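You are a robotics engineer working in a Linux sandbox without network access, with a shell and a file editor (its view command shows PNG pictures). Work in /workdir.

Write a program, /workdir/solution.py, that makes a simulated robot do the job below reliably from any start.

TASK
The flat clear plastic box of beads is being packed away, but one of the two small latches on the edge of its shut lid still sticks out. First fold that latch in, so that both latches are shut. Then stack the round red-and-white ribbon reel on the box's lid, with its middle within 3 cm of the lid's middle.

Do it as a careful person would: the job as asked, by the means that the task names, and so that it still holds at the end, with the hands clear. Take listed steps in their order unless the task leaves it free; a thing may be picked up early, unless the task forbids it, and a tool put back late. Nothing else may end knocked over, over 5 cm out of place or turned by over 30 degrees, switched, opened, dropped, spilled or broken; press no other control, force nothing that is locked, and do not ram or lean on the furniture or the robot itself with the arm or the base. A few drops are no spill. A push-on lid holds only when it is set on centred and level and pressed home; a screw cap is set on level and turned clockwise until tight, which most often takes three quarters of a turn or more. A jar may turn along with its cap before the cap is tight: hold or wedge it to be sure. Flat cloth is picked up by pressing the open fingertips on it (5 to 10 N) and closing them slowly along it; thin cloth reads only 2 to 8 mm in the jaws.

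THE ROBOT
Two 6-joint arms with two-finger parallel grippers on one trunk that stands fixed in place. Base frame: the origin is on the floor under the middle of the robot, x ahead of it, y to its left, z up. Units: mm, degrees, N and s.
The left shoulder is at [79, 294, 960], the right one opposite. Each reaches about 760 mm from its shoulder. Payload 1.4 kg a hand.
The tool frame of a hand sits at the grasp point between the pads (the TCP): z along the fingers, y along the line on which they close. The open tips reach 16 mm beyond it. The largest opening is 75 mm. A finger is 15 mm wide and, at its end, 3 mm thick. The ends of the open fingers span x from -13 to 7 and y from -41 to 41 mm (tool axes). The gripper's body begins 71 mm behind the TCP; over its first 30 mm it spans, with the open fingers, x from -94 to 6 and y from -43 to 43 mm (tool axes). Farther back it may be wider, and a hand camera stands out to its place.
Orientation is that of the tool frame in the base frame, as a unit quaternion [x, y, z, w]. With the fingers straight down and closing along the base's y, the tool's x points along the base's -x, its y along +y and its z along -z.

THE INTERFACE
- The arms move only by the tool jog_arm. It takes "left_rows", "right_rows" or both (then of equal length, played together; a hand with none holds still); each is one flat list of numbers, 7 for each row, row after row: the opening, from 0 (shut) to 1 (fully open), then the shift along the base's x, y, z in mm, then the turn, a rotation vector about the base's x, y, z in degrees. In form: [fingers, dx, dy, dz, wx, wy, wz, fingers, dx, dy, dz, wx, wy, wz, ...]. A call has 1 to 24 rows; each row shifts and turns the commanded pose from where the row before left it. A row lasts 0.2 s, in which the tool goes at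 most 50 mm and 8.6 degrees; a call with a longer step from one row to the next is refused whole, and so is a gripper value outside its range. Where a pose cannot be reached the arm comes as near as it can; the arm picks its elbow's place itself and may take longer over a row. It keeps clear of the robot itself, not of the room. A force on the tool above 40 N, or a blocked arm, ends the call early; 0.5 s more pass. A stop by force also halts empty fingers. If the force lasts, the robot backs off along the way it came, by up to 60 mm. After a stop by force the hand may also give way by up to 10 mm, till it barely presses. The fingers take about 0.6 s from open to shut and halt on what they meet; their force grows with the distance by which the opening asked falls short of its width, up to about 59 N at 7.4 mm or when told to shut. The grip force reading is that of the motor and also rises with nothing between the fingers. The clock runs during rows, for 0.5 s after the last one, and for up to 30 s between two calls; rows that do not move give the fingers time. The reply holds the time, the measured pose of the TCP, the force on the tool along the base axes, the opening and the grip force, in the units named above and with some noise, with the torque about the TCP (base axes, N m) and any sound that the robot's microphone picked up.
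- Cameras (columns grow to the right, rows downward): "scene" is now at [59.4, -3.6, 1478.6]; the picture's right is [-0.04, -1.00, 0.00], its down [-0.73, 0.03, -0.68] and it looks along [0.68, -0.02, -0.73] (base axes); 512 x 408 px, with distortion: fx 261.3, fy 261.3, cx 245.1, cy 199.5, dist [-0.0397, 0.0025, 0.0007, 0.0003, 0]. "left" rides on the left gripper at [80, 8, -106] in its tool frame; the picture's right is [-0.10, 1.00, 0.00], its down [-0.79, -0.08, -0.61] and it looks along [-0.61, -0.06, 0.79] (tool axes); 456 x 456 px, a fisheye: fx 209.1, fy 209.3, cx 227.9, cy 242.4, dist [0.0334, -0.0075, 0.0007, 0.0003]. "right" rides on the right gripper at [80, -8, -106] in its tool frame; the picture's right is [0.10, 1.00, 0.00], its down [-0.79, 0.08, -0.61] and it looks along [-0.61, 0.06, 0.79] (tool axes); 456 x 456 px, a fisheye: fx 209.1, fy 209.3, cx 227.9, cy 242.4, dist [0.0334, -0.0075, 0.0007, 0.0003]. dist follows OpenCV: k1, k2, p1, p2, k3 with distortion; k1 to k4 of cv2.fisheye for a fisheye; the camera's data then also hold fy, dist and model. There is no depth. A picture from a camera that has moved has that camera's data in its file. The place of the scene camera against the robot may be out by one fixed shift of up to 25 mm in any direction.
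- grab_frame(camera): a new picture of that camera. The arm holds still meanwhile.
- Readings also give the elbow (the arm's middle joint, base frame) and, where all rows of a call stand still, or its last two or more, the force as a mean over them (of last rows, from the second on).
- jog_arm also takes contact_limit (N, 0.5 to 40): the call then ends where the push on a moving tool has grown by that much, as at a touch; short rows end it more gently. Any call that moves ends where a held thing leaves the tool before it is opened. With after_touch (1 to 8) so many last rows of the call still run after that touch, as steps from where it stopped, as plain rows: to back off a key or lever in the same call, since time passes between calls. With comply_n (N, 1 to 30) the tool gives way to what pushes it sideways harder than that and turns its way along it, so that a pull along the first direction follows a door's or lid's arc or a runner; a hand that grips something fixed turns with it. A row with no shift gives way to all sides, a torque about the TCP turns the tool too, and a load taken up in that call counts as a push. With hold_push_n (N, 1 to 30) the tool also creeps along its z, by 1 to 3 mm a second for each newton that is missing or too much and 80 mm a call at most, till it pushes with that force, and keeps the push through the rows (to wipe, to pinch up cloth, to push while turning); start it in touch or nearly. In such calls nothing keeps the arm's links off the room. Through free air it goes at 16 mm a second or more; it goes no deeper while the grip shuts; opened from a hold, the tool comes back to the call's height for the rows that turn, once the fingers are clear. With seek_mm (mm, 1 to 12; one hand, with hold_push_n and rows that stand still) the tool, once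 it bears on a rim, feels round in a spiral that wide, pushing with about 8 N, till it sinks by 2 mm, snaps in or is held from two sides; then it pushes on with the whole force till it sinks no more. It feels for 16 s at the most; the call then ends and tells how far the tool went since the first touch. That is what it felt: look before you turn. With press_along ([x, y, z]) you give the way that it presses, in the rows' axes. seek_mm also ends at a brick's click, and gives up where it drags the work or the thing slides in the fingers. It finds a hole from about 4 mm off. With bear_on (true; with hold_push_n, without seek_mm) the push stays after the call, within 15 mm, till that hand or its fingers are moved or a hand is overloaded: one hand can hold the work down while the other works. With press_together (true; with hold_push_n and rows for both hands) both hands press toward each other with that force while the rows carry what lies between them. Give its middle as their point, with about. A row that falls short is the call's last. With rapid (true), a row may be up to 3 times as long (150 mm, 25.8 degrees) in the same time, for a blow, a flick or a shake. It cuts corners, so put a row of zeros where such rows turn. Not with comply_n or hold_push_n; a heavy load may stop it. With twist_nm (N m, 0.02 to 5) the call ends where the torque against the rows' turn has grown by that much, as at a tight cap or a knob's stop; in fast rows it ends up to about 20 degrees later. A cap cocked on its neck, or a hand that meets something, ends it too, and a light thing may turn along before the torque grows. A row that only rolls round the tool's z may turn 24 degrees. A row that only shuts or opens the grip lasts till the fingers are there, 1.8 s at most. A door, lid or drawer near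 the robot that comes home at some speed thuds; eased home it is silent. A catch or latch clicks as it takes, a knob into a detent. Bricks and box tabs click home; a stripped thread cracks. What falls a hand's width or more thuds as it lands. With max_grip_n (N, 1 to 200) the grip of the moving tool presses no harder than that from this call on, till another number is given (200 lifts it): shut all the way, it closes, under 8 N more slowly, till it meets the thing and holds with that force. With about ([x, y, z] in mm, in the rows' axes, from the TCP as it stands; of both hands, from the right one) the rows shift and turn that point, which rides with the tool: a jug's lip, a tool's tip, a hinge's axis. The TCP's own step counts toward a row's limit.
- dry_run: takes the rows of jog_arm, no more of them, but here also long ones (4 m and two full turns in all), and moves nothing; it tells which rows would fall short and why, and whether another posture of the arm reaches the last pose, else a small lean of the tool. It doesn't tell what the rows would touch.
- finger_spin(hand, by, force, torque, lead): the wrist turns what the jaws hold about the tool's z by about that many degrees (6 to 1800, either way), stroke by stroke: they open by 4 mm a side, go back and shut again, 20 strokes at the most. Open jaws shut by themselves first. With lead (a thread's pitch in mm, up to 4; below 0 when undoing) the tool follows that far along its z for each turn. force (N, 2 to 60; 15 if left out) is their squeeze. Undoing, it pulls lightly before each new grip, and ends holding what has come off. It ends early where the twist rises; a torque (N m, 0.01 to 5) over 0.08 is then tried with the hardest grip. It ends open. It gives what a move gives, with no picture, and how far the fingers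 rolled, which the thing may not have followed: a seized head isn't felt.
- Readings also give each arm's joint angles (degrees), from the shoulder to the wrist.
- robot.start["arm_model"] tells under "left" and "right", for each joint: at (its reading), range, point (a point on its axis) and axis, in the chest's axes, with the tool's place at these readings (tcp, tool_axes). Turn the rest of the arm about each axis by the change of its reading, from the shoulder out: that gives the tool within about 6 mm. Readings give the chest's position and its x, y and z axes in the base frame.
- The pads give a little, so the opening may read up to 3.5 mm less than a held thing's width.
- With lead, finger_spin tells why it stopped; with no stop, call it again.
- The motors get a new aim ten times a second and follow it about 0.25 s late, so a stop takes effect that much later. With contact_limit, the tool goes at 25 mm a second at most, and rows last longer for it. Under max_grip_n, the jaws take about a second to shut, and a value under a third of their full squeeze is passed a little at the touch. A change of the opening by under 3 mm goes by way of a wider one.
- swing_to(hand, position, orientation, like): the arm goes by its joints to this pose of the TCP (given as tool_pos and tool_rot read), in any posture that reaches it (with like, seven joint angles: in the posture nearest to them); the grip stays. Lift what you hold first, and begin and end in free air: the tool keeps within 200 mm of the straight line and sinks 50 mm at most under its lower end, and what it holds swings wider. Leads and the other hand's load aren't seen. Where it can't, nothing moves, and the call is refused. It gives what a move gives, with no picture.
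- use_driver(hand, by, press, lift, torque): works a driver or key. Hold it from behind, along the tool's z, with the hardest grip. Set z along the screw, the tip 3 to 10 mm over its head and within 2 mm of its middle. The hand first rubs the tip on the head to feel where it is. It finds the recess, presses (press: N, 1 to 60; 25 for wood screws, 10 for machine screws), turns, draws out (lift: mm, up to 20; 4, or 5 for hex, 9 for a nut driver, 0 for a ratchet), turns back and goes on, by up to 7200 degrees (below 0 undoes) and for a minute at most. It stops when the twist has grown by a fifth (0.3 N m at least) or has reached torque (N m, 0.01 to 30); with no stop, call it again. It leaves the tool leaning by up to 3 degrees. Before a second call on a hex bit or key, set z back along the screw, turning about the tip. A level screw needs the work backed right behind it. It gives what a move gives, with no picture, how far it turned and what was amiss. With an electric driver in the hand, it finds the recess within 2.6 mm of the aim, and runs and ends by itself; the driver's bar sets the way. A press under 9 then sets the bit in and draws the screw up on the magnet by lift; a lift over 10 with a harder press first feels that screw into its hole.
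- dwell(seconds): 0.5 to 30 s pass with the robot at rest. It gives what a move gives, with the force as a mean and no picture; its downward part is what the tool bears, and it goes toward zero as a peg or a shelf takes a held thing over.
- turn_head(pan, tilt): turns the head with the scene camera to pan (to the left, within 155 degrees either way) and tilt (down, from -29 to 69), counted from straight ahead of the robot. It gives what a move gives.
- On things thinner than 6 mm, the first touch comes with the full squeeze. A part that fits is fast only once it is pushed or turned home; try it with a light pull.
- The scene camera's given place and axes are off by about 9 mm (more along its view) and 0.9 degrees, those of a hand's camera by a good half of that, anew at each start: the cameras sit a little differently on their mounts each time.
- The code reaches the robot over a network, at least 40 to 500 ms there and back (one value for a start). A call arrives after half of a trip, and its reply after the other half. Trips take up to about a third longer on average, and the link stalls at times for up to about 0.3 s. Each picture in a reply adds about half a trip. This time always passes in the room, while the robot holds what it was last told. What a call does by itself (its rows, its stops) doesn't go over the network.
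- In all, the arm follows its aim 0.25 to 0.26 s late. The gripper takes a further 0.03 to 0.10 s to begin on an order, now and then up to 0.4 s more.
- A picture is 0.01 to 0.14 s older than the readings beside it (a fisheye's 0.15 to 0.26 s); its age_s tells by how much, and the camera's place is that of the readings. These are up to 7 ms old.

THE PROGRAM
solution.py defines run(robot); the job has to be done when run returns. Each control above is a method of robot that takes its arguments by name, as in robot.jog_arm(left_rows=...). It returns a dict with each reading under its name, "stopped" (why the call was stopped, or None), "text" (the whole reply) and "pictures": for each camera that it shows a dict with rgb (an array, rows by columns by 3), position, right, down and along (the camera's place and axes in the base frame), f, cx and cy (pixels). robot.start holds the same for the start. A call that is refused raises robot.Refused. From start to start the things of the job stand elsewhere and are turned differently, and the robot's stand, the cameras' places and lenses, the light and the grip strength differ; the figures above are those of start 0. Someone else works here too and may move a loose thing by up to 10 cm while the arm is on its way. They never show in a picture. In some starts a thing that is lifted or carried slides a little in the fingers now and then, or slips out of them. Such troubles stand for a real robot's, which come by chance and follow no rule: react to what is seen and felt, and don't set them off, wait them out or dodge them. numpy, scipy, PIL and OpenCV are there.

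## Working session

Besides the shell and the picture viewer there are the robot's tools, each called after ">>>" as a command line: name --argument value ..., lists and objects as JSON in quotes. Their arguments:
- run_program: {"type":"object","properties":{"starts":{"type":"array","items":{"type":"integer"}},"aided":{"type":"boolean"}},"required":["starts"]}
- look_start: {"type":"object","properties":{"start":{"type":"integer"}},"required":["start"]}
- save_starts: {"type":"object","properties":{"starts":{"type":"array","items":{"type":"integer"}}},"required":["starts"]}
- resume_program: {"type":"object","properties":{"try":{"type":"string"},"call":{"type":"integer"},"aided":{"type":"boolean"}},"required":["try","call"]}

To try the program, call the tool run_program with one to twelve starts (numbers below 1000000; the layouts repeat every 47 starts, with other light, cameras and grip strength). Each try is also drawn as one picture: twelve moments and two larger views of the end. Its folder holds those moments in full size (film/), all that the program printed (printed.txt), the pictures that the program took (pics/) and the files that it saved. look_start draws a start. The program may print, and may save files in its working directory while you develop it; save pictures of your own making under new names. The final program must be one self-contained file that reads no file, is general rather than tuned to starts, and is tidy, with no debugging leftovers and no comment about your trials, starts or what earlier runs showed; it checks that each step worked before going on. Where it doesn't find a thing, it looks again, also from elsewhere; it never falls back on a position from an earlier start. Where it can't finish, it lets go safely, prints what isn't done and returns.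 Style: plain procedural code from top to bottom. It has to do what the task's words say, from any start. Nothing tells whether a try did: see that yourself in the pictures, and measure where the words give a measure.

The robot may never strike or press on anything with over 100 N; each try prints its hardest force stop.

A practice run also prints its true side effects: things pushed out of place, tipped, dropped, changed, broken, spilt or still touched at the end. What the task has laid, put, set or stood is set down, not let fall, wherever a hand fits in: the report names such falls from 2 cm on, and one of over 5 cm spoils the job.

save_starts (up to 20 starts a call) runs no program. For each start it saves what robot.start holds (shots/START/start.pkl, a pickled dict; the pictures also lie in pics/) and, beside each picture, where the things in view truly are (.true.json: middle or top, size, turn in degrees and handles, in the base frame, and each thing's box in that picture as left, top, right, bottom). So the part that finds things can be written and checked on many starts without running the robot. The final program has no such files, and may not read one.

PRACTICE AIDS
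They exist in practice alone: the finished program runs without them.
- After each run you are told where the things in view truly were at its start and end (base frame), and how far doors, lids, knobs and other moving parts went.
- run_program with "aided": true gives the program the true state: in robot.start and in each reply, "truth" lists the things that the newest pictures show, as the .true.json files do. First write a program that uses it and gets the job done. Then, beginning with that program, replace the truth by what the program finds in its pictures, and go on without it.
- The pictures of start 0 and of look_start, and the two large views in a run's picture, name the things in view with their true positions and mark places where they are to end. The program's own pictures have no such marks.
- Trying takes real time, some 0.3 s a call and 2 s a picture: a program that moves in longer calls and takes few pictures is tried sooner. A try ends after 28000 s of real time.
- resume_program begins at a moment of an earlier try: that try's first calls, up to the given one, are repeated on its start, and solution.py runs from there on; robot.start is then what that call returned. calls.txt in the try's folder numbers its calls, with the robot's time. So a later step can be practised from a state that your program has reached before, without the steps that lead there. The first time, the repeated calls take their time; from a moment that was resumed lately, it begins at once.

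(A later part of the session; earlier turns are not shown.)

>>> run_program --starts '[2021,2022,2023,2024,2025,2026,2027,2028,2029,2030,2031,2032]' --aided true

```text
start 2021: the program ran to its end; ended at 92 s after 45 calls; force stops 0; side effects: none; picture: runs/040_start2021/film.png
truly, at the start (base frame, mm): ribbon reel middle [664.0, -164.0, 758.0], turned 21.0 degrees; bead box middle [540.0, 129.0, 760.0], turned 146.0 degrees; right bead box latch middle [461.0, 102.0, 767.0], turned to -0.0 degrees (shut 0.0, open 70.0); bead box lid middle [540.0, 129.0, 772.0], turned to -0.0 degrees (shut 0.0, open 184.0)
truly, at the end (base frame, mm): left bead box latch middle [544.0, 46.0, 767.0], turned to -0.0 degrees (shut 0.0, open 70.0); ribbon reel middle [542.0, 135.0, 781.0], turned 50.0 degrees; bead box middle [539.0, 129.0, 760.0], turned 146.0 degrees; right bead box latch middle [461.0, 102.0, 767.0], turned to -0.0 degrees (shut 0.0, open 70.0); bead box lid middle [540.0, 129.0, 772.0], turned to -0.0 degrees (shut 0.0, open 184.0)
truly, parts that move: right bead box latch turns from 0 (shut) to 70 (open) degrees: -0 at the start, -0 to -0 on the way, -0 at the end; bead box lid turns from 0 (shut) to 184 (open) degrees: -0 at the start, -0 to -0 on the way, -0 at the end; left bead box latch turns from 0 (shut) to 70 (open) degrees: 70 at the start, -0 to 70 on the way, -0 at the end; kitchen scale tare button slides from 0 (shut) to 2 (open) mm: -0 at the start, -0 to -0 on the way, -0 at the end; winder crank turns from 0 (shut) to 360 (open) degrees: 0 at the start, 0 to 0 on the way, 0 at the end

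start 2022: the program ran to its end; ended at 143 s after 62 calls; force stops 0; side effects: none; picture: runs/040_start2022/film.png
truly, at the start (base frame, mm): ribbon reel middle [726.0, 4.0, 758.0], turned -137.0 degrees; bead box middle [543.0, 149.0, 760.0], turned 131.0 degrees; right bead box latch middle [460.0, 144.0, 767.0], turned to -0.0 degrees (shut 0.0, open 70.0); bead box lid middle [544.0, 150.0, 772.0], turned to -0.0 degrees (shut 0.0, open 184.0)
truly, at the end (base frame, mm): left bead box latch middle [526.0, 68.0, 767.0], turned to 0.0 degrees (shut 0.0, open 70.0); ribbon reel middle [549.0, 156.0, 781.0], turned -122.0 degrees; bead box middle [543.0, 149.0, 760.0], turned 131.0 degrees; right bead box latch middle [460.0, 144.0, 767.0], turned to -0.0 degrees (shut 0.0, open 70.0); bead box lid middle [544.0, 150.0, 772.0], turned to -0.0 degrees (shut 0.0, open 184.0)
truly, parts that move: right bead box latch turns from 0 (shut) to 70 (open) degrees: -0 at the start, -0 to -0 on the way, -0 at the end; bead box lid turns from 0 (shut) to 184 (open) degrees: -0 at the start, -0 to -0 on the way, -0 at the end; left bead box latch turns from 0 (shut) to 70 (open) degrees: 70 at the start, 0 to 70 on the way, 0 at the end

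start 2023: the program ran to its end; ended at 85 s after 44 calls; force stops 0; side effects: none; picture: runs/040_start2023/film.png
truly, at the start (base frame, mm): ribbon reel middle [480.0, -111.0, 758.0], turned 126.0 degrees; bead box middle [492.0, 131.0, 760.0], turned 61.0 degrees; elastic cord hank middle [418.0, 84.0, 755.0], turned 85.0 degrees; bead box lid middle [492.0, 131.0, 772.0], turned to -0.0 degrees (shut 0.0, open 184.0)
truly, at the end (base frame, mm): left bead box latch middle [409.0, 119.0, 767.0], turned to -0.0 degrees (shut 0.0, open 70.0); ribbon reel middle [498.0, 128.0, 781.0], turned 147.0 degrees; bead box middle [492.0, 131.0, 760.0], turned 61.0 degrees; right bead box latch middle [459.0, 207.0, 767.0], turned to -0.0 degrees (shut 0.0, open 70.0); bead box lid middle [492.0, 131.0, 772.0], turned to -0.0 degrees (shut 0.0, open 184.0); elastic cord hank middle [418.0, 84.0, 755.0], turned 85.0 degrees
truly, parts that move: bead box lid turns from 0 (shut) to 184 (open) degrees: -0 at the start, -0 to -0 on the way, -0 at the end; left bead box latch turns from 0 (shut) to 70 (open) degrees: 70 at the start, -0 to 70 on the way, -0 at the end; right bead box latch turns from 0 (shut) to 70 (open) degrees: -0 at the start, -0 to -0 on the way, -0 at the end; kitchen scale tare button slides from 0 (shut) to 2 (open) mm: -0 at the start, -0 to -0 on the way, -0 at the end

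start 2024: the program ran to its end; ended at 66 s after 40 calls; force stops 0; side effects: none; picture: runs/040_start2024/film.png
truly, at the start (base frame, mm): ribbon reel middle [571.0, -242.0, 758.0], turned 171.0 degrees; bead box middle [442.0, -53.0, 760.0], turned -160.0 degrees; bead box lid middle [442.0, -52.0, 772.0], turned to -0.0 degrees (shut 0.0, open 184.0); tailor's chalk middle [661.0, -418.0, 753.0], turned -70.0 degrees
truly, at the end (base frame, mm): left bead box latch middle [512.0, -98.0, 767.0], turned to -0.0 degrees (shut 0.0, open 70.0); ribbon reel middle [444.0, -48.0, 781.0], turned -165.0 degrees; bead box middle [442.0, -53.0, 760.0], turned -160.0 degrees; right bead box latch middle [417.0, -132.0, 767.0], turned to -0.0 degrees (shut 0.0, open 70.0); tailor's chalk middle [661.0, -418.0, 753.0], turned -70.0 degrees; winder crank middle [554.0, 695.0, 802.0], turned to 0.0 degrees (shut 0.0, open 360.0); bead box lid middle [442.0, -52.0, 772.0], turned to -0.0 degrees (shut 0.0, open 184.0)
truly, parts that move: bead box lid turns from 0 (shut) to 184 (open) degrees: -0 at the start, -0 to -0 on the way, -0 at the end; winder crank turns from 0 (shut) to 360 (open) degrees: 0 at the start, 0 to 0 on the way, 0 at the end; left bead box latch turns from 0 (shut) to 70 (open) degrees: 70 at the start, -0 to 70 on the way, -0 at the end; right bead box latch turns from 0 (shut) to 70 (open) degrees: -0 at the start, -0 to -0 on the way, -0 at the end

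start 2025: the program ran to its end; ended at 77 s after 42 calls; force stops 0; side effects: none; picture: runs/040_start2025/film.png
truly, at the start (base frame, mm): left bead box latch middle [574.0, 168.0, 772.0], turned to 70.0 degrees (shut 0.0, open 70.0); ribbon reel middle [632.0, -12.0, 758.0], turned 71.0 degrees; bead box middle [660.0, 164.0, 760.0], turned 52.0 degrees; bead box lid middle [661.0, 164.0, 772.0], turned to -0.0 degrees (shut 0.0, open 184.0)
truly, at the end (base frame, mm): left bead box latch middle [577.0, 166.0, 767.0], turned to 0.0 degrees (shut 0.0, open 70.0); ribbon reel middle [664.0, 161.0, 781.0], turned 86.0 degrees; bead box middle [660.0, 164.0, 760.0], turned 52.0 degrees; right bead box latch middle [639.0, 245.0, 767.0], turned to -0.0 degrees (shut 0.0, open 70.0); elastic cord hank middle [580.0, 129.0, 755.0], turned 76.0 degrees
truly, parts that move: left bead box latch turns from 0 (shut) to 70 (open) degrees: 70 at the start, 0 to 70 on the way, 0 at the end; bead box lid turns from 0 (shut) to 184 (open) degrees: -0 at the start, -0 to -0 on the way, -0 at the end; right bead box latch turns from 0 (shut) to 70 (open) degrees: -0 at the start, -0 to -0 on the way, -0 at the end; felt flower turns from 0 (shut) to 55 (open) degrees: 0.2 at the start, 0.2 to 0.2 on the way, 0.2 at the end; felt flower turns from 0 (shut) to 55 (open) degrees: 0.2 at the start, 0.2 to 0.2 on the way, 0.2 at the end; felt flower turns from 0 (shut) to 55 (open) degrees: 0 at the start, 0 to 0 on the way, 0 at the end

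start 2026: the program ran to its end; ended at 124 s after 58 calls; force stops 0; side effects: none; picture: runs/040_start2026/film.png
truly, at the start (base frame, mm): ribbon reel middle [665.0, -15.0, 758.0], turned -140.0 degrees; bead box middle [547.0, 236.0, 760.0], turned 96.0 degrees; bead box lid middle [548.0, 236.0, 772.0], turned to -0.0 degrees (shut 0.0, open 184.0); elastic cord hank middle [515.0, 154.0, 755.0], turned 121.0 degrees
truly, at the end (base frame, mm): left bead box latch middle [487.0, 178.0, 767.0], turned to 0.0 degrees (shut 0.0, open 70.0); ribbon reel middle [555.0, 235.0, 781.0], turned -119.0 degrees; bead box middle [547.0, 236.0, 760.0], turned 96.0 degrees; right bead box latch middle [476.0, 278.0, 767.0], turned to -0.0 degrees (shut 0.0, open 70.0); bead box lid middle [548.0, 236.0, 772.0], turned to -0.0 degrees (shut 0.0, open 184.0); elastic cord hank middle [515.0, 154.0, 755.0], turned 121.0 degrees
truly, parts that move: bead box lid turns from 0 (shut) to 184 (open) degrees: -0 at the start, -0 to -0 on the way, -0 at the end; left bead box latch turns from 0 (shut) to 70 (open) degrees: 70 at the start, 0 to 70 on the way, 0 at the end; right bead box latch turns from 0 (shut) to 70 (open) degrees: -0 at the start, -0 to -0 on the way, -0 at the end; kitchen scale tare button slides from 0 (shut) to 2 (open) mm: -0 at the start, -0 to -0 on the way, -0 at the end

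start 2027: the program ran to its end; ended at 88 s after 46 calls; force stops 0; side effects: none; picture: runs/040_start2027/film.png
truly, at the start (base frame, mm): ribbon reel middle [397.0, -139.0, 758.0], turned 158.0 degrees; bead box middle [489.0, 117.0, 760.0], turned -140.0 degrees; bead box lid middle [488.0, 117.0, 772.0], turned to -0.0 degrees (shut 0.0, open 184.0)
truly, at the end (base frame, mm): left bead box latch middle [570.0, 98.0, 767.0], turned to -0.0 degrees (shut 0.0, open 70.0); ribbon reel middle [485.0, 119.0, 781.0], turned -173.0 degrees; bead box middle [489.0, 117.0, 760.0], turned -140.0 degrees; bead box lid middle [488.0, 117.0, 772.0], turned to -0.0 degrees (shut 0.0, open 184.0); tailor's chalk middle [661.0, -368.0, 753.0], turned -70.0 degrees; index card middle [680.0, 350.0, 751.0], turned -85.0 degrees
truly, parts that move: bead box lid turns from 0 (shut) to 184 (open) degrees: -0 at the start, -0 to -0 on the way, -0 at the end; winder crank turns from 0 (shut) to 360 (open) degrees: 0 at the start, 0 to 0 on the way, 0 at the end; right bead box latch turns from 0 (shut) to 70 (open) degrees: -0 at the start, -0 to -0 on the way, -0 at the end; left bead box latch turns from 0 (shut) to 70 (open) degrees: 70 at the start, -0 to 70 on the way, -0 at the end; felt flower turns from 0 (shut) to 55 (open) degrees: 0.2 at the start, 0.2 to 0.2 on the way, 0.2 at the end; kitchen scale tare button slides from 0 (shut) to 2 (open) mm: -0 at the start, -0 to -0 on the way, -0 at the end

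start 2028: the program ran to its end; ended at 109 s after 46 calls; force stops 0; side effects: none; picture: runs/040_start2028/film.png
truly, at the start (base frame, mm): ribbon reel middle [497.0, -203.0, 758.0], turned 40.0 degrees; bead box middle [559.0, 148.0, 760.0], turned 159.0 degrees; bead box lid middle [559.0, 149.0, 772.0], turned to -0.0 degrees (shut 0.0, open 184.0)
truly, at the end (base frame, mm): left bead box latch middle [582.0, 69.0, 767.0], turned to -0.0 degrees (shut 0.0, open 70.0); ribbon reel middle [564.0, 158.0, 781.0], turned 69.0 degrees; bead box middle [559.0, 148.0, 760.0], turned 159.0 degrees; right bead box latch middle [488.0, 105.0, 767.0], turned to -0.0 degrees (shut 0.0, open 70.0); bead box lid middle [559.0, 149.0, 772.0], turned to -0.0 degrees (shut 0.0, open 184.0)
truly, parts that move: bead box lid turns from 0 (shut) to 184 (open) degrees: -0 at the start, -0 to -0 on the way, -0 at the end; left bead box latch turns from 0 (shut) to 70 (open) degrees: 70 at the start, -0 to 70 on the way, -0 at the end; right bead box latch turns from 0 (shut) to 70 (open) degrees: -0 at the start, -0 to -0 on the way, -0 at the end; winder crank turns from 0 (shut) to 360 (open) degrees: 0 at the start, 0 to 0 on the way, 0 at the end

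start 2029: the program ran to its end; ended at 221 s after 103 calls; force stops 0; side effects: none; picture: runs/040_start2029/film.png
truly, at the start (base frame, mm): ribbon reel middle [673.0, -75.0, 758.0], turned -105.0 degrees; bead box middle [572.0, 190.0, 760.0], turned -108.0 degrees; bead box lid middle [572.0, 190.0, 772.0], turned to -0.0 degrees (shut 0.0, open 184.0)
truly, at the end (base frame, mm): left bead box latch middle [656.0, 220.0, 767.0], turned to -0.0 degrees (shut 0.0, open 70.0); ribbon reel middle [584.0, 191.0, 781.0], turned -82.0 degrees; bead box middle [580.0, 187.0, 760.0], turned -104.0 degrees; bead box lid middle [579.0, 187.0, 772.0], turned to -0.0 degrees (shut 0.0, open 184.0); elastic cord hank middle [639.0, 254.0, 755.0], turned -79.0 degrees
truly, parts that move: bead box lid turns from 0 (shut) to 184 (open) degrees: -0 at the start, -0 to -0 on the way, -0 at the end; left bead box latch turns from 0 (shut) to 70 (open) degrees: 70 at the start, 0 to 70 on the way, -0 at the end; right bead box latch turns from 0 (shut) to 70 (open) degrees: -0 at the start, -0 to -0 on the way, -0 at the end; felt flower turns from 0 (shut) to 55 (open) degrees: 0.2 at the start, 0.2 to 0.2 on the way, 0.2 at the end; kitchen scale tare button slides from 0 (shut) to 2 (open) mm: -0 at the start, -0 to -0 on the way, -0 at the end; glue pot switch turns from 12 (shut) to -12 (open) degrees: 12 at the start, 12 to 12 on the way, 12 at the end; winder crank turns from 0 (shut) to 360 (open) degrees: 0 at the start, 0 to 0 on the way, 0 at the end; winder spool turns from 0 (shut) to 360 (open) degrees: 0 at the start, 0 to 0 on the way, 0 at the end

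start 2030: the program ran to its end; ended at 172 s after 70 calls; force stops 0; side effects: none; picture: runs/040_start2030/film.png
truly, at the start (base frame, mm): ribbon reel middle [591.0, -95.0, 758.0], turned -147.0 degrees; bead box middle [662.0, 130.0, 760.0], turned -38.0 degrees; bead box lid middle [661.0, 129.0, 772.0], turned to -0.0 degrees (shut 0.0, open 184.0); index card middle [730.0, 400.0, 751.0], turned -85.0 degrees; kitchen scale tare button middle [748.0, 549.0, 769.0], slid to -0.0 (shut 0.0, open 2.0)
truly, at the end (base frame, mm): left bead box latch middle [662.0, 213.0, 767.0], turned to -0.0 degrees (shut 0.0, open 70.0); ribbon reel middle [663.0, 127.0, 781.0], turned -121.0 degrees; bead box middle [661.0, 130.0, 760.0], turned -38.0 degrees; elastic cord hank middle [626.0, 210.0, 755.0], turned -13.0 degrees
truly, parts that move: bead box lid turns from 0 (shut) to 184 (open) degrees: -0 at the start, -0 to -0 on the way, -0 at the end; kitchen scale tare button slides from 0 (shut) to 2 (open) mm: -0 at the start, -0 to -0 on the way, -0 at the end; felt flower turns from 0 (shut) to 55 (open) degrees: 0.2 at the start, 0.2 to 0.2 on the way, 0.2 at the end; left bead box latch turns from 0 (shut) to 70 (open) degrees: 70 at the start, -0 to 70 on the way, -0 at the end; right bead box latch turns from 0 (shut) to 70 (open) degrees: -0 at the start, -0 to -0 on the way, -0 at the end; crackle bead turns from 0 (shut) to 55 (open) degrees: -0 at the start, -0 to -0 on the way, -0 at the end; glue pot switch turns from 12 (shut) to -12 (open) degrees: 12 at the start, 12 to 12 on the way, 12 at the end; felt flower turns from 0 (shut) to 55 (open) degrees: 0.2 at the start, 0.2 to 0.2 on the way, 0.2 at the end

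start 2031: the program ran to its end; ended at 80 s after 40 calls; force stops 0; side effects: none; picture: runs/040_start2031/film.png
truly, at the start (base frame, mm): ribbon reel middle [599.0, -42.0, 758.0], turned -124.0 degrees; bead box middle [687.0, 148.0, 760.0], turned 18.0 degrees; bead box lid middle [687.0, 148.0, 772.0], turned to -0.0 degrees (shut 0.0, open 184.0)
truly, at the end (base frame, mm): left bead box latch middle [618.0, 195.0, 767.0], turned to 0.0 degrees (shut 0.0, open 70.0); ribbon reel middle [692.0, 145.0, 781.0], turned -104.0 degrees; bead box middle [687.0, 148.0, 760.0], turned 18.0 degrees; tailor's chalk middle [661.0, -318.0, 753.0], turned -70.0 degrees; index card middle [680.0, 400.0, 751.0], turned -85.0 degrees; elastic cord hank middle [600.0, 163.0, 755.0], turned 43.0 degrees
truly, parts that move: bead box lid turns from 0 (shut) to 184 (open) degrees: -0 at the start, -0 to -0 on the way, -0 at the end; left bead box latch turns from 0 (shut) to 70 (open) degrees: 70 at the start, 0 to 70 on the way, 0 at the end; felt flower turns from 0 (shut) to 55 (open) degrees: 0.2 at the start, 0.2 to 0.2 on the way, 0.2 at the end; felt flower turns from 0 (shut) to 55 (open) degrees: 0 at the start, 0 to 0 on the way, 0 at the end; glue pot switch turns from 12 (shut) to -12 (open) degrees: 12 at the start, 12 to 12 on the way, 12 at the end; felt flower turns from 0 (shut) to 55 (open) degrees: 0.2 at the start, 0.2 to 0.2 on the way, 0.2 at the end; crackle bead turns from 0 (shut) to 55 (open) degrees: -0 at the start, -0 to -0 on the way, -0 at the end; right bead box latch turns from 0 (shut) to 70 (open) degrees: -0 at the start, -0 to -0 on the way, -0 at the end

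start 2032: the program ran to its end; ended at 120 s after 55 calls; force stops 0; side effects: none; picture: runs/040_start2032/film.png
truly, at the start (base frame, mm): ribbon reel middle [479.0, -106.0, 758.0], turned -179.0 degrees; bead box middle [667.0, 161.0, 760.0], turned 144.0 degrees; bead box lid middle [667.0, 161.0, 772.0], turned to -0.0 degrees (shut 0.0, open 184.0); index card middle [680.0, 350.0, 751.0], turned -85.0 degrees
truly, at the end (base frame, mm): left bead box latch middle [669.0, 78.0, 767.0], turned to -0.0 degrees (shut 0.0, open 70.0); ribbon reel middle [670.0, 165.0, 781.0], turned -124.0 degrees; bead box middle [666.0, 161.0, 760.0], turned 144.0 degrees; tailor's chalk middle [661.0, -368.0, 753.0], turned -70.0 degrees; index card middle [680.0, 350.0, 751.0], turned -85.0 degrees; right bead box latch middle [587.0, 136.0, 767.0], turned to -0.0 degrees (shut 0.0, open 70.0)
truly, parts that move: bead box lid turns from 0 (shut) to 184 (open) degrees: -0 at the start, -0 to -0 on the way, -0 at the end; winder crank turns from 0 (shut) to 360 (open) degrees: 0 at the start, 0 to 0 on the way, 0 at the end; left bead box latch turns from 0 (shut) to 70 (open) degrees: 70 at the start, -0 to 70 on the way, -0 at the end; right bead box latch turns from 0 (shut) to 70 (open) degrees: -0 at the start, -0 to -0 on the way, -0 at the end; felt flower turns from 0 (shut) to 55 (open) degrees: 0.2 at the start, 0.2 to 0.2 on the way, 0.2 at the end; crackle bead turns from 0 (shut) to 55 (open) degrees: -0 at the start, -0 to -0 on the way, -0 at the end; winder spool turns from 0 (shut) to 360 (open) degrees: 0 at the start, 0 to 0 on the way, 0 at the end; felt flower turns from 0 (shut) to 55 (open) degrees: 0.2 at the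 start, 0.2 to 0.2 on the way, 0.2 at the end
```

```bash
cd /workdir; cat > dev/lg2.sh <<'E'
#!/bin/sh
/workdir/dev/lg.sh "$@" | sed 's/S(\.[6-9][0-9],\.\(5[3-9]\|[6-9][0-9]\)) /S /g; s/click@[^ ]* /click /; s/lens0.[3-9][0-9] //g; s/ oh-[0-9]*//g'
E
chmod +x dev/lg2.sh; dev/lg2.sh runs/040_*
```

```text
040_start2021 S L[13. 6.] Al click S L[6. 6.] ST c8r c8/47 grip70.6 b.52,1.00 down-1 S(.82,.51) ON(1,-1) 
040_start2022 S L[12.5 5.5] Al click S L[6. 5.5] ST cinfl DRAG(-120,0) land(4,2) S ST c12r c11/52 grip70.9 down2 S ON(-3,-5) 
040_start2023 S L[13. 6.] Ar click S L[6. 6.] ST c4l c3/30 grip70.8 down-1 S ON(-2,2) 
040_start2024 S L[11.5 6. ] Ar click S L[5. 6.5] ST c0r c0/23 grip70.5 down-1 S ON(0,-4) 
040_start2025 S L[11.5 5.5] Al click S L[5. 5.5] ST c28l c13/48 grip70.6 down-3 S ON(-1,-2) 
040_start2026 S L[13. 6.] Al click S L[6.5 5.5] ST cinfl DRAG(-87,23) land(0,0) S ST c5l c3/35 grip70.5 down0 S ON(-7,2) 
040_start2027 S L[14.  6.5] Ar click S L[6. 6.] ST c1l c1/22 grip70.9 down-3 S ON(-0,-1) 
040_start2028 S L[12.  5.5] Al click S L[5.5 5.5] ST c11r c12/47 grip70.6 down2 S ON(-2,-3) 
040_start2029 S L[12. 7.] PUSH-87 Al oh30 S PUSH-62 Ar S Al click S L[5.5 6.5] D(-61+61j) -33 PUSH-87 Al S D(-17+33j) -13 PUSH-42 Al S D(-27+3j) -4 PUSH-42 Al S S L[5. 5.5] ST c27r c30/50 grip70.4 b.60,0.87 down6 S ON(-6,-3) 
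040_start2030 S L[10.5 5. ] Al click S L[5. 5.5] ST cinfl DRAG(-52,30) NOREEL S ST cinfl DRAG(-104,60) land(1,0) S ST c8l c6/44 grip70.7 down1 S ON(-2,1) 
040_start2031 S L[12.5 5.5] Al click S L[5.5 5.5] ST c15l c8/50 grip70.6 down-1 S ON(-4,0) 
040_start2032 S L[12.5 6. ] Al click S L[6.5 5.5] ST c5l c5/40 NOREEL S ST c9l c8/41 grip70.8 down-2 S ON(-0,-4) 
```

>>> run_program --starts '[2033,2034,2035,2036,2037,2038,2039,2040,2041,2043,2044,2045]' --aided true

```text
start 2033: the program ran to its end; ended at 137 s after 58 calls; force stops 0; side effects: none; picture: runs/041_start2033/film.png
truly, at the start (base frame, mm): left bead box latch middle [434.0, 76.0, 772.0], turned to 70.0 degrees (shut 0.0, open 70.0); ribbon reel middle [507.0, -287.0, 758.0], turned 47.0 degrees; bead box middle [515.0, 50.0, 760.0], turned 36.0 degrees; elastic cord hank middle [428.0, 38.0, 755.0], turned 61.0 degrees; bead box lid middle [516.0, 49.0, 772.0], turned to -0.0 degrees (shut 0.0, open 184.0); winder crank middle [604.0, 695.0, 802.0], turned to 0.0 degrees (shut 0.0, open 360.0)
truly, at the end (base frame, mm): left bead box latch middle [436.0, 73.0, 767.0], turned to -0.0 degrees (shut 0.0, open 70.0); ribbon reel middle [519.0, 52.0, 781.0], turned 56.0 degrees; bead box middle [515.0, 50.0, 760.0], turned 36.0 degrees; right bead box latch middle [517.0, 133.0, 767.0], turned to -0.0 degrees (shut 0.0, open 70.0); winder crank middle [604.0, 695.0, 802.0], turned to 0.0 degrees (shut 0.0, open 360.0); elastic cord hank middle [428.0, 37.0, 755.0], turned 61.0 degrees
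truly, parts that move: left bead box latch turns from 0 (shut) to 70 (open) degrees: 70 at the start, -0 to 70 on the way, -0 at the end; bead box lid turns from 0 (shut) to 184 (open) degrees: -0 at the start, -0 to -0 on the way, -0 at the end; winder crank turns from 0 (shut) to 360 (open) degrees: 0 at the start, 0 to 0 on the way, 0 at the end; right bead box latch turns from 0 (shut) to 70 (open) degrees: -0 at the start, -0 to -0 on the way, -0 at the end; kitchen scale tare button slides from 0 (shut) to 2 (open) mm: -0 at the start, -0 to -0 on the way, -0 at the end

start 2034: the program ran to its end; ended at 119 s after 55 calls; force stops 0; side effects: none; picture: runs/041_start2034/film.png
truly, at the start (base frame, mm): ribbon reel middle [552.0, -130.0, 758.0], turned 94.0 degrees; bead box middle [740.0, 101.0, 760.0], turned 27.0 degrees; bead box lid middle [740.0, 101.0, 772.0], turned to -0.0 degrees (shut 0.0, open 184.0)
truly, at the end (base frame, mm): left bead box latch middle [665.0, 137.0, 767.0], turned to -0.0 degrees (shut 0.0, open 70.0); ribbon reel middle [743.0, 93.0, 781.0], turned 118.0 degrees; bead box middle [740.0, 101.0, 760.0], turned 27.0 degrees
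truly, parts that move: bead box lid turns from 0 (shut) to 184 (open) degrees: -0 at the start, -0 to -0 on the way, -0 at the end; left bead box latch turns from 0 (shut) to 70 (open) degrees: 70 at the start, -0 to 70 on the way, -0 at the end; glue pot switch turns from 12 (shut) to -12 (open) degrees: 12 at the start, 12 to 12 on the way, 12 at the end; felt flower turns from 0 (shut) to 55 (open) degrees: 0.2 at the start, 0.2 to 0.2 on the way, 0.2 at the end; felt flower turns from 0 (shut) to 55 (open) degrees: 0 at the start, 0 to 0 on the way, 0 at the end; right bead box latch turns from 0 (shut) to 70 (open) degrees: -0 at the start, -0 to -0 on the way, -0 at the end; crackle bead turns from 0 (shut) to 55 (open) degrees: -0 at the start, -0 to -0 on the way, -0 at the end; felt flower turns from 0 (shut) to 55 (open) degrees: 0.2 at the start, 0.2 to 0.2 on the way, 0.2 at the end

start 2035: the program ran to its end; ended at 87 s after 45 calls; force stops 0; side effects: none; picture: runs/041_start2035/film.png
truly, at the start (base frame, mm): ribbon reel middle [625.0, -308.0, 758.0], turned -42.0 degrees; bead box middle [616.0, -25.0, 760.0], turned -158.0 degrees; bead box lid middle [616.0, -24.0, 772.0], turned to -0.0 degrees (shut 0.0, open 184.0)
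truly, at the end (base frame, mm): ribbon reel middle [620.0, -20.0, 781.0], turned -15.0 degrees; bead box middle [616.0, -25.0, 760.0], turned -158.0 degrees
truly, parts that move: bead box lid turns from 0 (shut) to 184 (open) degrees: -0 at the start, -0 to -0 on the way, -0 at the end; left bead box latch turns from 0 (shut) to 70 (open) degrees: 70 at the start, -0 to 70 on the way, -0 at the end; right bead box latch turns from 0 (shut) to 70 (open) degrees: -0 at the start, -0 to -0 on the way, -0 at the end; die press lever turns from 0 (shut) to 36 (open) degrees: -0 at the start, -0 to -0 on the way, -0 at the end

start 2036: the program ran to its end; ended at 97 s after 44 calls; force stops 0; side effects: none; picture: runs/041_start2036/film.png
truly, at the start (base frame, mm): ribbon reel middle [492.0, -142.0, 758.0], turned -143.0 degrees; bead box middle [583.0, 127.0, 760.0], turned -3.0 degrees; bead box lid middle [583.0, 126.0, 772.0], turned to -0.0 degrees (shut 0.0, open 184.0)
truly, at the end (base frame, mm): left bead box latch middle [536.0, 195.0, 767.0], turned to 0.0 degrees (shut 0.0, open 70.0); ribbon reel middle [584.0, 127.0, 781.0], turned -115.0 degrees; bead box middle [583.0, 126.0, 760.0], turned -3.0 degrees; elastic cord hank middle [508.0, 172.0, 755.0], turned 22.0 degrees; bead box lid middle [583.0, 126.0, 772.0], turned to -0.0 degrees (shut 0.0, open 184.0)
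truly, parts that move: bead box lid turns from 0 (shut) to 184 (open) degrees: -0 at the start, -0 to -0 on the way, -0 at the end; left bead box latch turns from 0 (shut) to 70 (open) degrees: 70 at the start, 0 to 70 on the way, 0 at the end; right bead box latch turns from 0 (shut) to 70 (open) degrees: -0 at the start, -0 to -0 on the way, -0 at the end; felt flower turns from 0 (shut) to 55 (open) degrees: 0.2 at the start, 0.2 to 0.2 on the way, 0.2 at the end

start 2037: the program ran to its end; ended at 215 s after 107 calls; force stops 0; side effects: none; picture: runs/041_start2037/film.png
truly, at the start (base frame, mm): ribbon reel middle [491.0, -138.0, 758.0], turned -2.0 degrees; bead box middle [686.0, 254.0, 760.0], turned -173.0 degrees; bead box lid middle [686.0, 255.0, 772.0], turned to -0.0 degrees (shut 0.0, open 184.0)
truly, at the end (base frame, mm): left bead box latch middle [732.0, 167.0, 767.0], turned to -0.0 degrees (shut 0.0, open 70.0); ribbon reel middle [692.0, 238.0, 781.0], turned 7.0 degrees; bead box middle [685.0, 236.0, 760.0], turned 177.0 degrees; right bead box latch middle [631.0, 173.0, 767.0], turned to -0.0 degrees (shut 0.0, open 70.0)
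truly, parts that move: bead box lid turns from 0 (shut) to 184 (open) degrees: -0 at the start, -0 to -0 on the way, -0 at the end; left bead box latch turns from 0 (shut) to 70 (open) degrees: 70 at the start, -0 to 70 on the way, -0 at the end; right bead box latch turns from 0 (shut) to 70 (open) degrees: -0 at the start, -0 to -0 on the way, -0 at the end; felt flower turns from 0 (shut) to 55 (open) degrees: 0.2 at the start, 0.2 to 0.2 on the way, 0.2 at the end; glue pot switch turns from 12 (shut) to -12 (open) degrees: 12 at the start, 12 to 12 on the way, 12 at the end; crackle bead turns from 0 (shut) to 55 (open) degrees: -0 at the start, -0 to -0 on the way, -0 at the end; felt flower turns from 0 (shut) to 55 (open) degrees: 0.2 at the start, 0.2 to 0.2 on the way, 0.2 at the end; felt flower turns from 0 (shut) to 55 (open) degrees: 0 at the start, 0 to 0 on the way, 0 at the end

start 2038: the program ran to its end; ended at 123 s after 51 calls; force stops 0; side effects: none; picture: runs/041_start2038/film.png
truly, at the start (base frame, mm): ribbon reel middle [500.0, -94.0, 758.0], turned -91.0 degrees; bead box middle [565.0, 105.0, 760.0], turned 78.0 degrees; right bead box latch middle [511.0, 169.0, 767.0], turned to -0.0 degrees (shut 0.0, open 70.0); bead box lid middle [566.0, 105.0, 772.0], turned to -0.0 degrees (shut 0.0, open 184.0)
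truly, at the end (base frame, mm): left bead box latch middle [490.0, 70.0, 767.0], turned to -0.0 degrees (shut 0.0, open 70.0); ribbon reel middle [575.0, 102.0, 781.0], turned -72.0 degrees; bead box middle [565.0, 105.0, 760.0], turned 78.0 degrees; right bead box latch middle [511.0, 169.0, 767.0], turned to -0.0 degrees (shut 0.0, open 70.0); bead box lid middle [566.0, 105.0, 772.0], turned to -0.0 degrees (shut 0.0, open 184.0)
truly, parts that move: right bead box latch turns from 0 (shut) to 70 (open) degrees: -0 at the start, -0 to -0 on the way, -0 at the end; bead box lid turns from 0 (shut) to 184 (open) degrees: -0 at the start, -0 to -0 on the way, -0 at the end; left bead box latch turns from 0 (shut) to 70 (open) degrees: 70 at the start, -0 to 70 on the way, -0 at the end

start 2039: the program ran to its end; ended at 101 s after 43 calls; force stops 0; side effects: none; picture: runs/041_start2039/film.png
truly, at the start (base frame, mm): ribbon reel middle [588.0, -163.0, 758.0], turned -10.0 degrees; bead box middle [590.0, 79.0, 760.0], turned 93.0 degrees; right bead box latch middle [521.0, 125.0, 767.0], turned to -0.0 degrees (shut 0.0, open 70.0); bead box lid middle [591.0, 79.0, 772.0], turned to -0.0 degrees (shut 0.0, open 184.0)
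truly, at the end (base frame, mm): left bead box latch middle [527.0, 24.0, 767.0], turned to 0.0 degrees (shut 0.0, open 70.0); ribbon reel middle [594.0, 80.0, 781.0], turned 10.0 degrees; bead box middle [590.0, 79.0, 760.0], turned 94.0 degrees; right bead box latch middle [521.0, 125.0, 767.0], turned to -0.0 degrees (shut 0.0, open 70.0)
truly, parts that move: right bead box latch turns from 0 (shut) to 70 (open) degrees: -0 at the start, -0 to -0 on the way, -0 at the end; bead box lid turns from 0 (shut) to 184 (open) degrees: -0 at the start, -0 to -0 on the way, -0 at the end; left bead box latch turns from 0 (shut) to 70 (open) degrees: 70 at the start, 0 to 70 on the way, 0 at the end

start 2040: the program ran to its end; ended at 136 s after 55 calls; force stops 0; side effects: none; picture: runs/041_start2040/film.png
truly, at the start (base frame, mm): ribbon reel middle [562.0, -102.0, 758.0], turned 44.0 degrees; bead box middle [530.0, 53.0, 760.0], turned 15.0 degrees; elastic cord hank middle [445.0, 73.0, 755.0], turned 40.0 degrees; bead box lid middle [531.0, 53.0, 772.0], turned to -0.0 degrees (shut 0.0, open 184.0)
truly, at the end (base frame, mm): left bead box latch middle [464.0, 104.0, 767.0], turned to 0.0 degrees (shut 0.0, open 70.0); ribbon reel middle [533.0, 52.0, 781.0], turned 84.0 degrees; bead box middle [530.0, 53.0, 760.0], turned 16.0 degrees; elastic cord hank middle [445.0, 73.0, 755.0], turned 40.0 degrees; right bead box latch middle [561.0, 131.0, 767.0], turned to -0.0 degrees (shut 0.0, open 70.0)
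truly, parts that move: bead box lid turns from 0 (shut) to 184 (open) degrees: -0 at the start, -0 to -0 on the way, -0 at the end; left bead box latch turns from 0 (shut) to 70 (open) degrees: 70 at the start, 0 to 70 on the way, 0 at the end; right bead box latch turns from 0 (shut) to 70 (open) degrees: -0 at the start, -0 to -0 on the way, -0 at the end; kitchen scale tare button slides from 0 (shut) to 2 (open) mm: -0 at the start, -0 to -0 on the way, -0 at the end

start 2041: the program ran to its end; ended at 157 s after 68 calls; force stops 0; side effects: none; picture: runs/041_start2041/film.png
truly, at the start (base frame, mm): ribbon reel middle [696.0, -204.0, 758.0], turned -99.0 degrees; bead box middle [728.0, -2.0, 760.0], turned 93.0 degrees; tailor's chalk middle [711.0, -418.0, 753.0], turned -70.0 degrees; bead box lid middle [729.0, -2.0, 772.0], turned to -0.0 degrees (shut 0.0, open 184.0)
truly, at the end (base frame, mm): left bead box latch middle [665.0, -57.0, 767.0], turned to -0.0 degrees (shut 0.0, open 70.0); ribbon reel middle [731.0, -1.0, 781.0], turned -81.0 degrees; bead box middle [728.0, -2.0, 760.0], turned 93.0 degrees; winder crank middle [604.0, 695.0, 802.0], turned to 0.0 degrees (shut 0.0, open 360.0)
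truly, parts that move: bead box lid turns from 0 (shut) to 184 (open) degrees: -0 at the start, -0 to 0.1 on the way, -0 at the end; winder crank turns from 0 (shut) to 360 (open) degrees: 0 at the start, 0 to 0 on the way, 0 at the end; left bead box latch turns from 0 (shut) to 70 (open) degrees: 70 at the start, -0 to 70 on the way, -0 at the end; right bead box latch turns from 0 (shut) to 70 (open) degrees: -0 at the start, -0 to -0 on the way, -0 at the end; glue pot switch turns from 12 (shut) to -12 (open) degrees: 12 at the start, 12 to 12 on the way, 12 at the end; felt flower turns from 0 (shut) to 55 (open) degrees: 0.2 at the start, 0.2 to 0.2 on the way, 0.2 at the end; felt flower turns from 0 (shut) to 55 (open) degrees: 0 at the start, 0 to 0 on the way, 0 at the end; felt flower turns from 0 (shut) to 55 (open) degrees: 0.2 at the start, 0.2 to 0.2 on the way, 0.2 at the end

start 2043: the program ran to its end; ended at 113 s after 55 calls; force stops 0; side effects: none; picture: runs/041_start2043/film.png
truly, at the start (base frame, mm): left bead box latch middle [390.0, 96.0, 772.0], turned to 70.0 degrees (shut 0.0, open 70.0); ribbon reel middle [595.0, -166.0, 758.0], turned 166.0 degrees; bead box middle [473.0, 119.0, 760.0], turned 70.0 degrees; elastic cord hank middle [407.0, 61.0, 755.0], turned 94.0 degrees; bead box lid middle [473.0, 119.0, 772.0], turned to -0.0 degrees (shut 0.0, open 184.0)
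truly, at the end (base frame, mm): left bead box latch middle [393.0, 94.0, 767.0], turned to 0.0 degrees (shut 0.0, open 70.0); ribbon reel middle [479.0, 122.0, 781.0], turned -165.0 degrees; bead box middle [473.0, 119.0, 760.0], turned 70.0 degrees; right bead box latch middle [428.0, 189.0, 767.0], turned to -0.0 degrees (shut 0.0, open 70.0); bead box lid middle [473.0, 118.0, 772.0], turned to -0.0 degrees (shut 0.0, open 184.0); elastic cord hank middle [407.0, 61.0, 755.0], turned 94.0 degrees; winder crank middle [604.0, 695.0, 802.0], turned to 0.0 degrees (shut 0.0, open 360.0)
truly, parts that move: left bead box latch turns from 0 (shut) to 70 (open) degrees: 70 at the start, 0 to 70 on the way, 0 at the end; bead box lid turns from 0 (shut) to 184 (open) degrees: -0 at the start, -0 to -0 on the way, -0 at the end; winder crank turns from 0 (shut) to 360 (open) degrees: 0 at the start, 0 to 0 on the way, 0 at the end; right bead box latch turns from 0 (shut) to 70 (open) degrees: -0 at the start, -0 to -0 on the way, -0 at the end

start 2044: the program ran to its end; ended at 83 s after 44 calls; force stops 0; side effects: none; picture: runs/041_start2044/film.png
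truly, at the start (base frame, mm): ribbon reel middle [532.0, -129.0, 758.0], turned -117.0 degrees; bead box middle [517.0, 177.0, 760.0], turned -34.0 degrees; elastic cord hank middle [477.0, 255.0, 755.0], turned -10.0 degrees; bead box lid middle [517.0, 177.0, 772.0], turned to -0.0 degrees (shut 0.0, open 184.0)
truly, at the end (base frame, mm): left bead box latch middle [513.0, 260.0, 767.0], turned to -0.0 degrees (shut 0.0, open 70.0); ribbon reel middle [518.0, 175.0, 781.0], turned -91.0 degrees; bead box middle [517.0, 177.0, 760.0], turned -34.0 degrees; elastic cord hank middle [477.0, 255.0, 755.0], turned -10.0 degrees; bead box lid middle [517.0, 176.0, 772.0], turned to -0.0 degrees (shut 0.0, open 184.0)
truly, parts that move: bead box lid turns from 0 (shut) to 184 (open) degrees: -0 at the start, -0 to -0 on the way, -0 at the end; left bead box latch turns from 0 (shut) to 70 (open) degrees: 70 at the start, -0 to 70 on the way, -0 at the end; right bead box latch turns from 0 (shut) to 70 (open) degrees: -0 at the start, -0 to -0 on the way, -0 at the end; kitchen scale tare button slides from 0 (shut) to 2 (open) mm: -0 at the start, -0 to -0 on the way, -0 at the end

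start 2045: the program ran to its end; ended at 144 s after 61 calls; force stops 0; side effects: none; picture: runs/041_start2045/film.png
truly, at the start (base frame, mm): left bead box latch middle [486.0, 98.0, 772.0], turned to 70.0 degrees (shut 0.0, open 70.0); ribbon reel middle [693.0, -94.0, 758.0], turned 139.0 degrees; bead box middle [567.0, 130.0, 760.0], turned 75.0 degrees; bead box lid middle [567.0, 129.0, 772.0], turned to -0.0 degrees (shut 0.0, open 184.0)
truly, at the end (base frame, mm): left bead box latch middle [490.0, 97.0, 767.0], turned to -0.0 degrees (shut 0.0, open 70.0); ribbon reel middle [571.0, 135.0, 781.0], turned 162.0 degrees; bead box middle [567.0, 130.0, 760.0], turned 75.0 degrees; right bead box latch middle [515.0, 195.0, 767.0], turned to -0.0 degrees (shut 0.0, open 70.0); bead box lid middle [567.0, 129.0, 772.0], turned to -0.0 degrees (shut 0.0, open 184.0); elastic cord hank middle [507.0, 65.0, 755.0], turned 100.0 degrees
truly, parts that move: left bead box latch turns from 0 (shut) to 70 (open) degrees: 70 at the start, -0 to 70 on the way, -0 at the end; bead box lid turns from 0 (shut) to 184 (open) degrees: -0 at the start, -0 to -0 on the way, -0 at the end; right bead box latch turns from 0 (shut) to 70 (open) degrees: -0 at the start, -0 to -0 on the way, -0 at the end
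```

```bash
cd /workdir; dev/lg2.sh runs/041_*
```

```text
041_start2033 S L[12.5 6. ] Ar click S L[6.5 5.5] ST c2r c2/30 NOREEL S ST c5r c5/30 grip71.0 down-0 S ON(-0,-3) 
041_start2034 S L[10.5 5. ] Al click S L[4.5 5. ] ST c25l c36/44 grip70.9 NOBOX down10 S ON(16,-2) DRAG(16,-2) land(4,-1) S ON(-4,2) 
041_start2035 S L[11.5 5. ] Ar click S L[6. 6.] ST c5r c6/39 grip70.7 down-2 S ON(-6,-3) 
041_start2036 S L[11.5 5.5] Al click S L[5.5 5. ] ST c5l c6/38 grip70.8 down-2 S ON(-0,-2) 
041_start2037 S L[12.5 6.5] PUSH-62 Al S PUSH-42 Al S Al click S L[6. 5.] D(2-11j) -21 PUSH-42 Al S D(1-33j) -13 PUSH-27 Al S S L[5.5 5.5] ST c7l c6/46 NOREEL S ST c9l c9/45 grip71.0 down-0 S ON(-9,2) 
041_start2038 lens0.15 S L[14. 6.] Ar click S L[5.5 6. ] ST c5l c2/34 grip70.6 down-0 S ON(-6,3) 
041_start2039 S L[13.5 6.5] Al click S L[6.5 6.5] ST c11r c10/45 grip70.7 down-4 S ON(-3,-1) 
041_start2040 S L[12.  5.5] Al click S L[5. 5.] ST c3r c3/31 NOREEL S ST c6r c6/31 grip71.0 down0 S ON(-5,-2) 
041_start2041 S L[12.5 5.5] Ar click S L[5.5 5.5] ST c60r c66/49 grip70.6 down5 S ON(17,3) DRAG(17,3) land(2,0) S ON(-1,-3) 
041_start2043 S L[13. 6.] Ar click S L[7. 6.] ST c3r c3/32 grip71.0 down-4 S ON(-0,-5) 
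041_start2044 S L[13. 6.] Al click S L[5. 5.5] ST c7l c7/44 grip70.7 down-2 S(.72,.45) ON(3,-3) 
041_start2045 lens0.28 S L[12.5 5.5] Ar click S L[6.5 6. ] ST cinfl DRAG(-52,-30) r(.33,.05) land(3,1) S ST c14r c11/51 grip70.7 down1 S ON(-3,-8) 
```

```bash
cd /workdir; ls; ls dev src; cat dev/build.sh; wc -l src/*; diff -r src dev/src_039 && echo same
```

```text
__pycache__
dev
pics
runs
shots
solution.py
src
start0
dev:
build.sh
cam.py
collect.py
ed.py
exp.py
fing.py
fing2.py
inject.py
kin.py
latch.pkl
lg.sh
lg2.sh
lib0.py
mkscene.py
mont.py
pushfit.py
ref.pkl
scenes.pkl
simpush.py
sol_020.py
src_016
src_026
src_027
src_030
src_034
src_039
summ.py
summ2.py
t.py
t1.py
t2.py
t3.py
tb.py
tb2.sh
tbox.py
tf.py
theld.py
tlatch.py
tr.py
tr2.py
treel.py
treel2.py
ts.py
tsurv.py
tz.py
tz2.py
tz3.py
tz4.py
vis.py
wrap.py

src:
p1_head.py
p2_motion.py
p3_vision.py
p4_plan.py
p5_task.py
#!/bin/sh
cd /workdir
if [ "$1" = final ]; then cat src/p1_head.py src/p2_motion.py src/p3_vision.py src/p4_plan.py src/p5_task.py | grep -v '# DEV$' > solution.py
else cat src/p1_head.py src/p2_motion.py src/p3_vision.py src/p4_plan.py src/p5_task.py dev/wrap.py > solution.py; fi
python3 -m py_compile solution.py && wc -l solution.py
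   61 src/p1_head.py
  191 src/p2_motion.py
  285 src/p3_vision.py
  187 src/p4_plan.py
  343 src/p5_task.py
 1067 total
same
```

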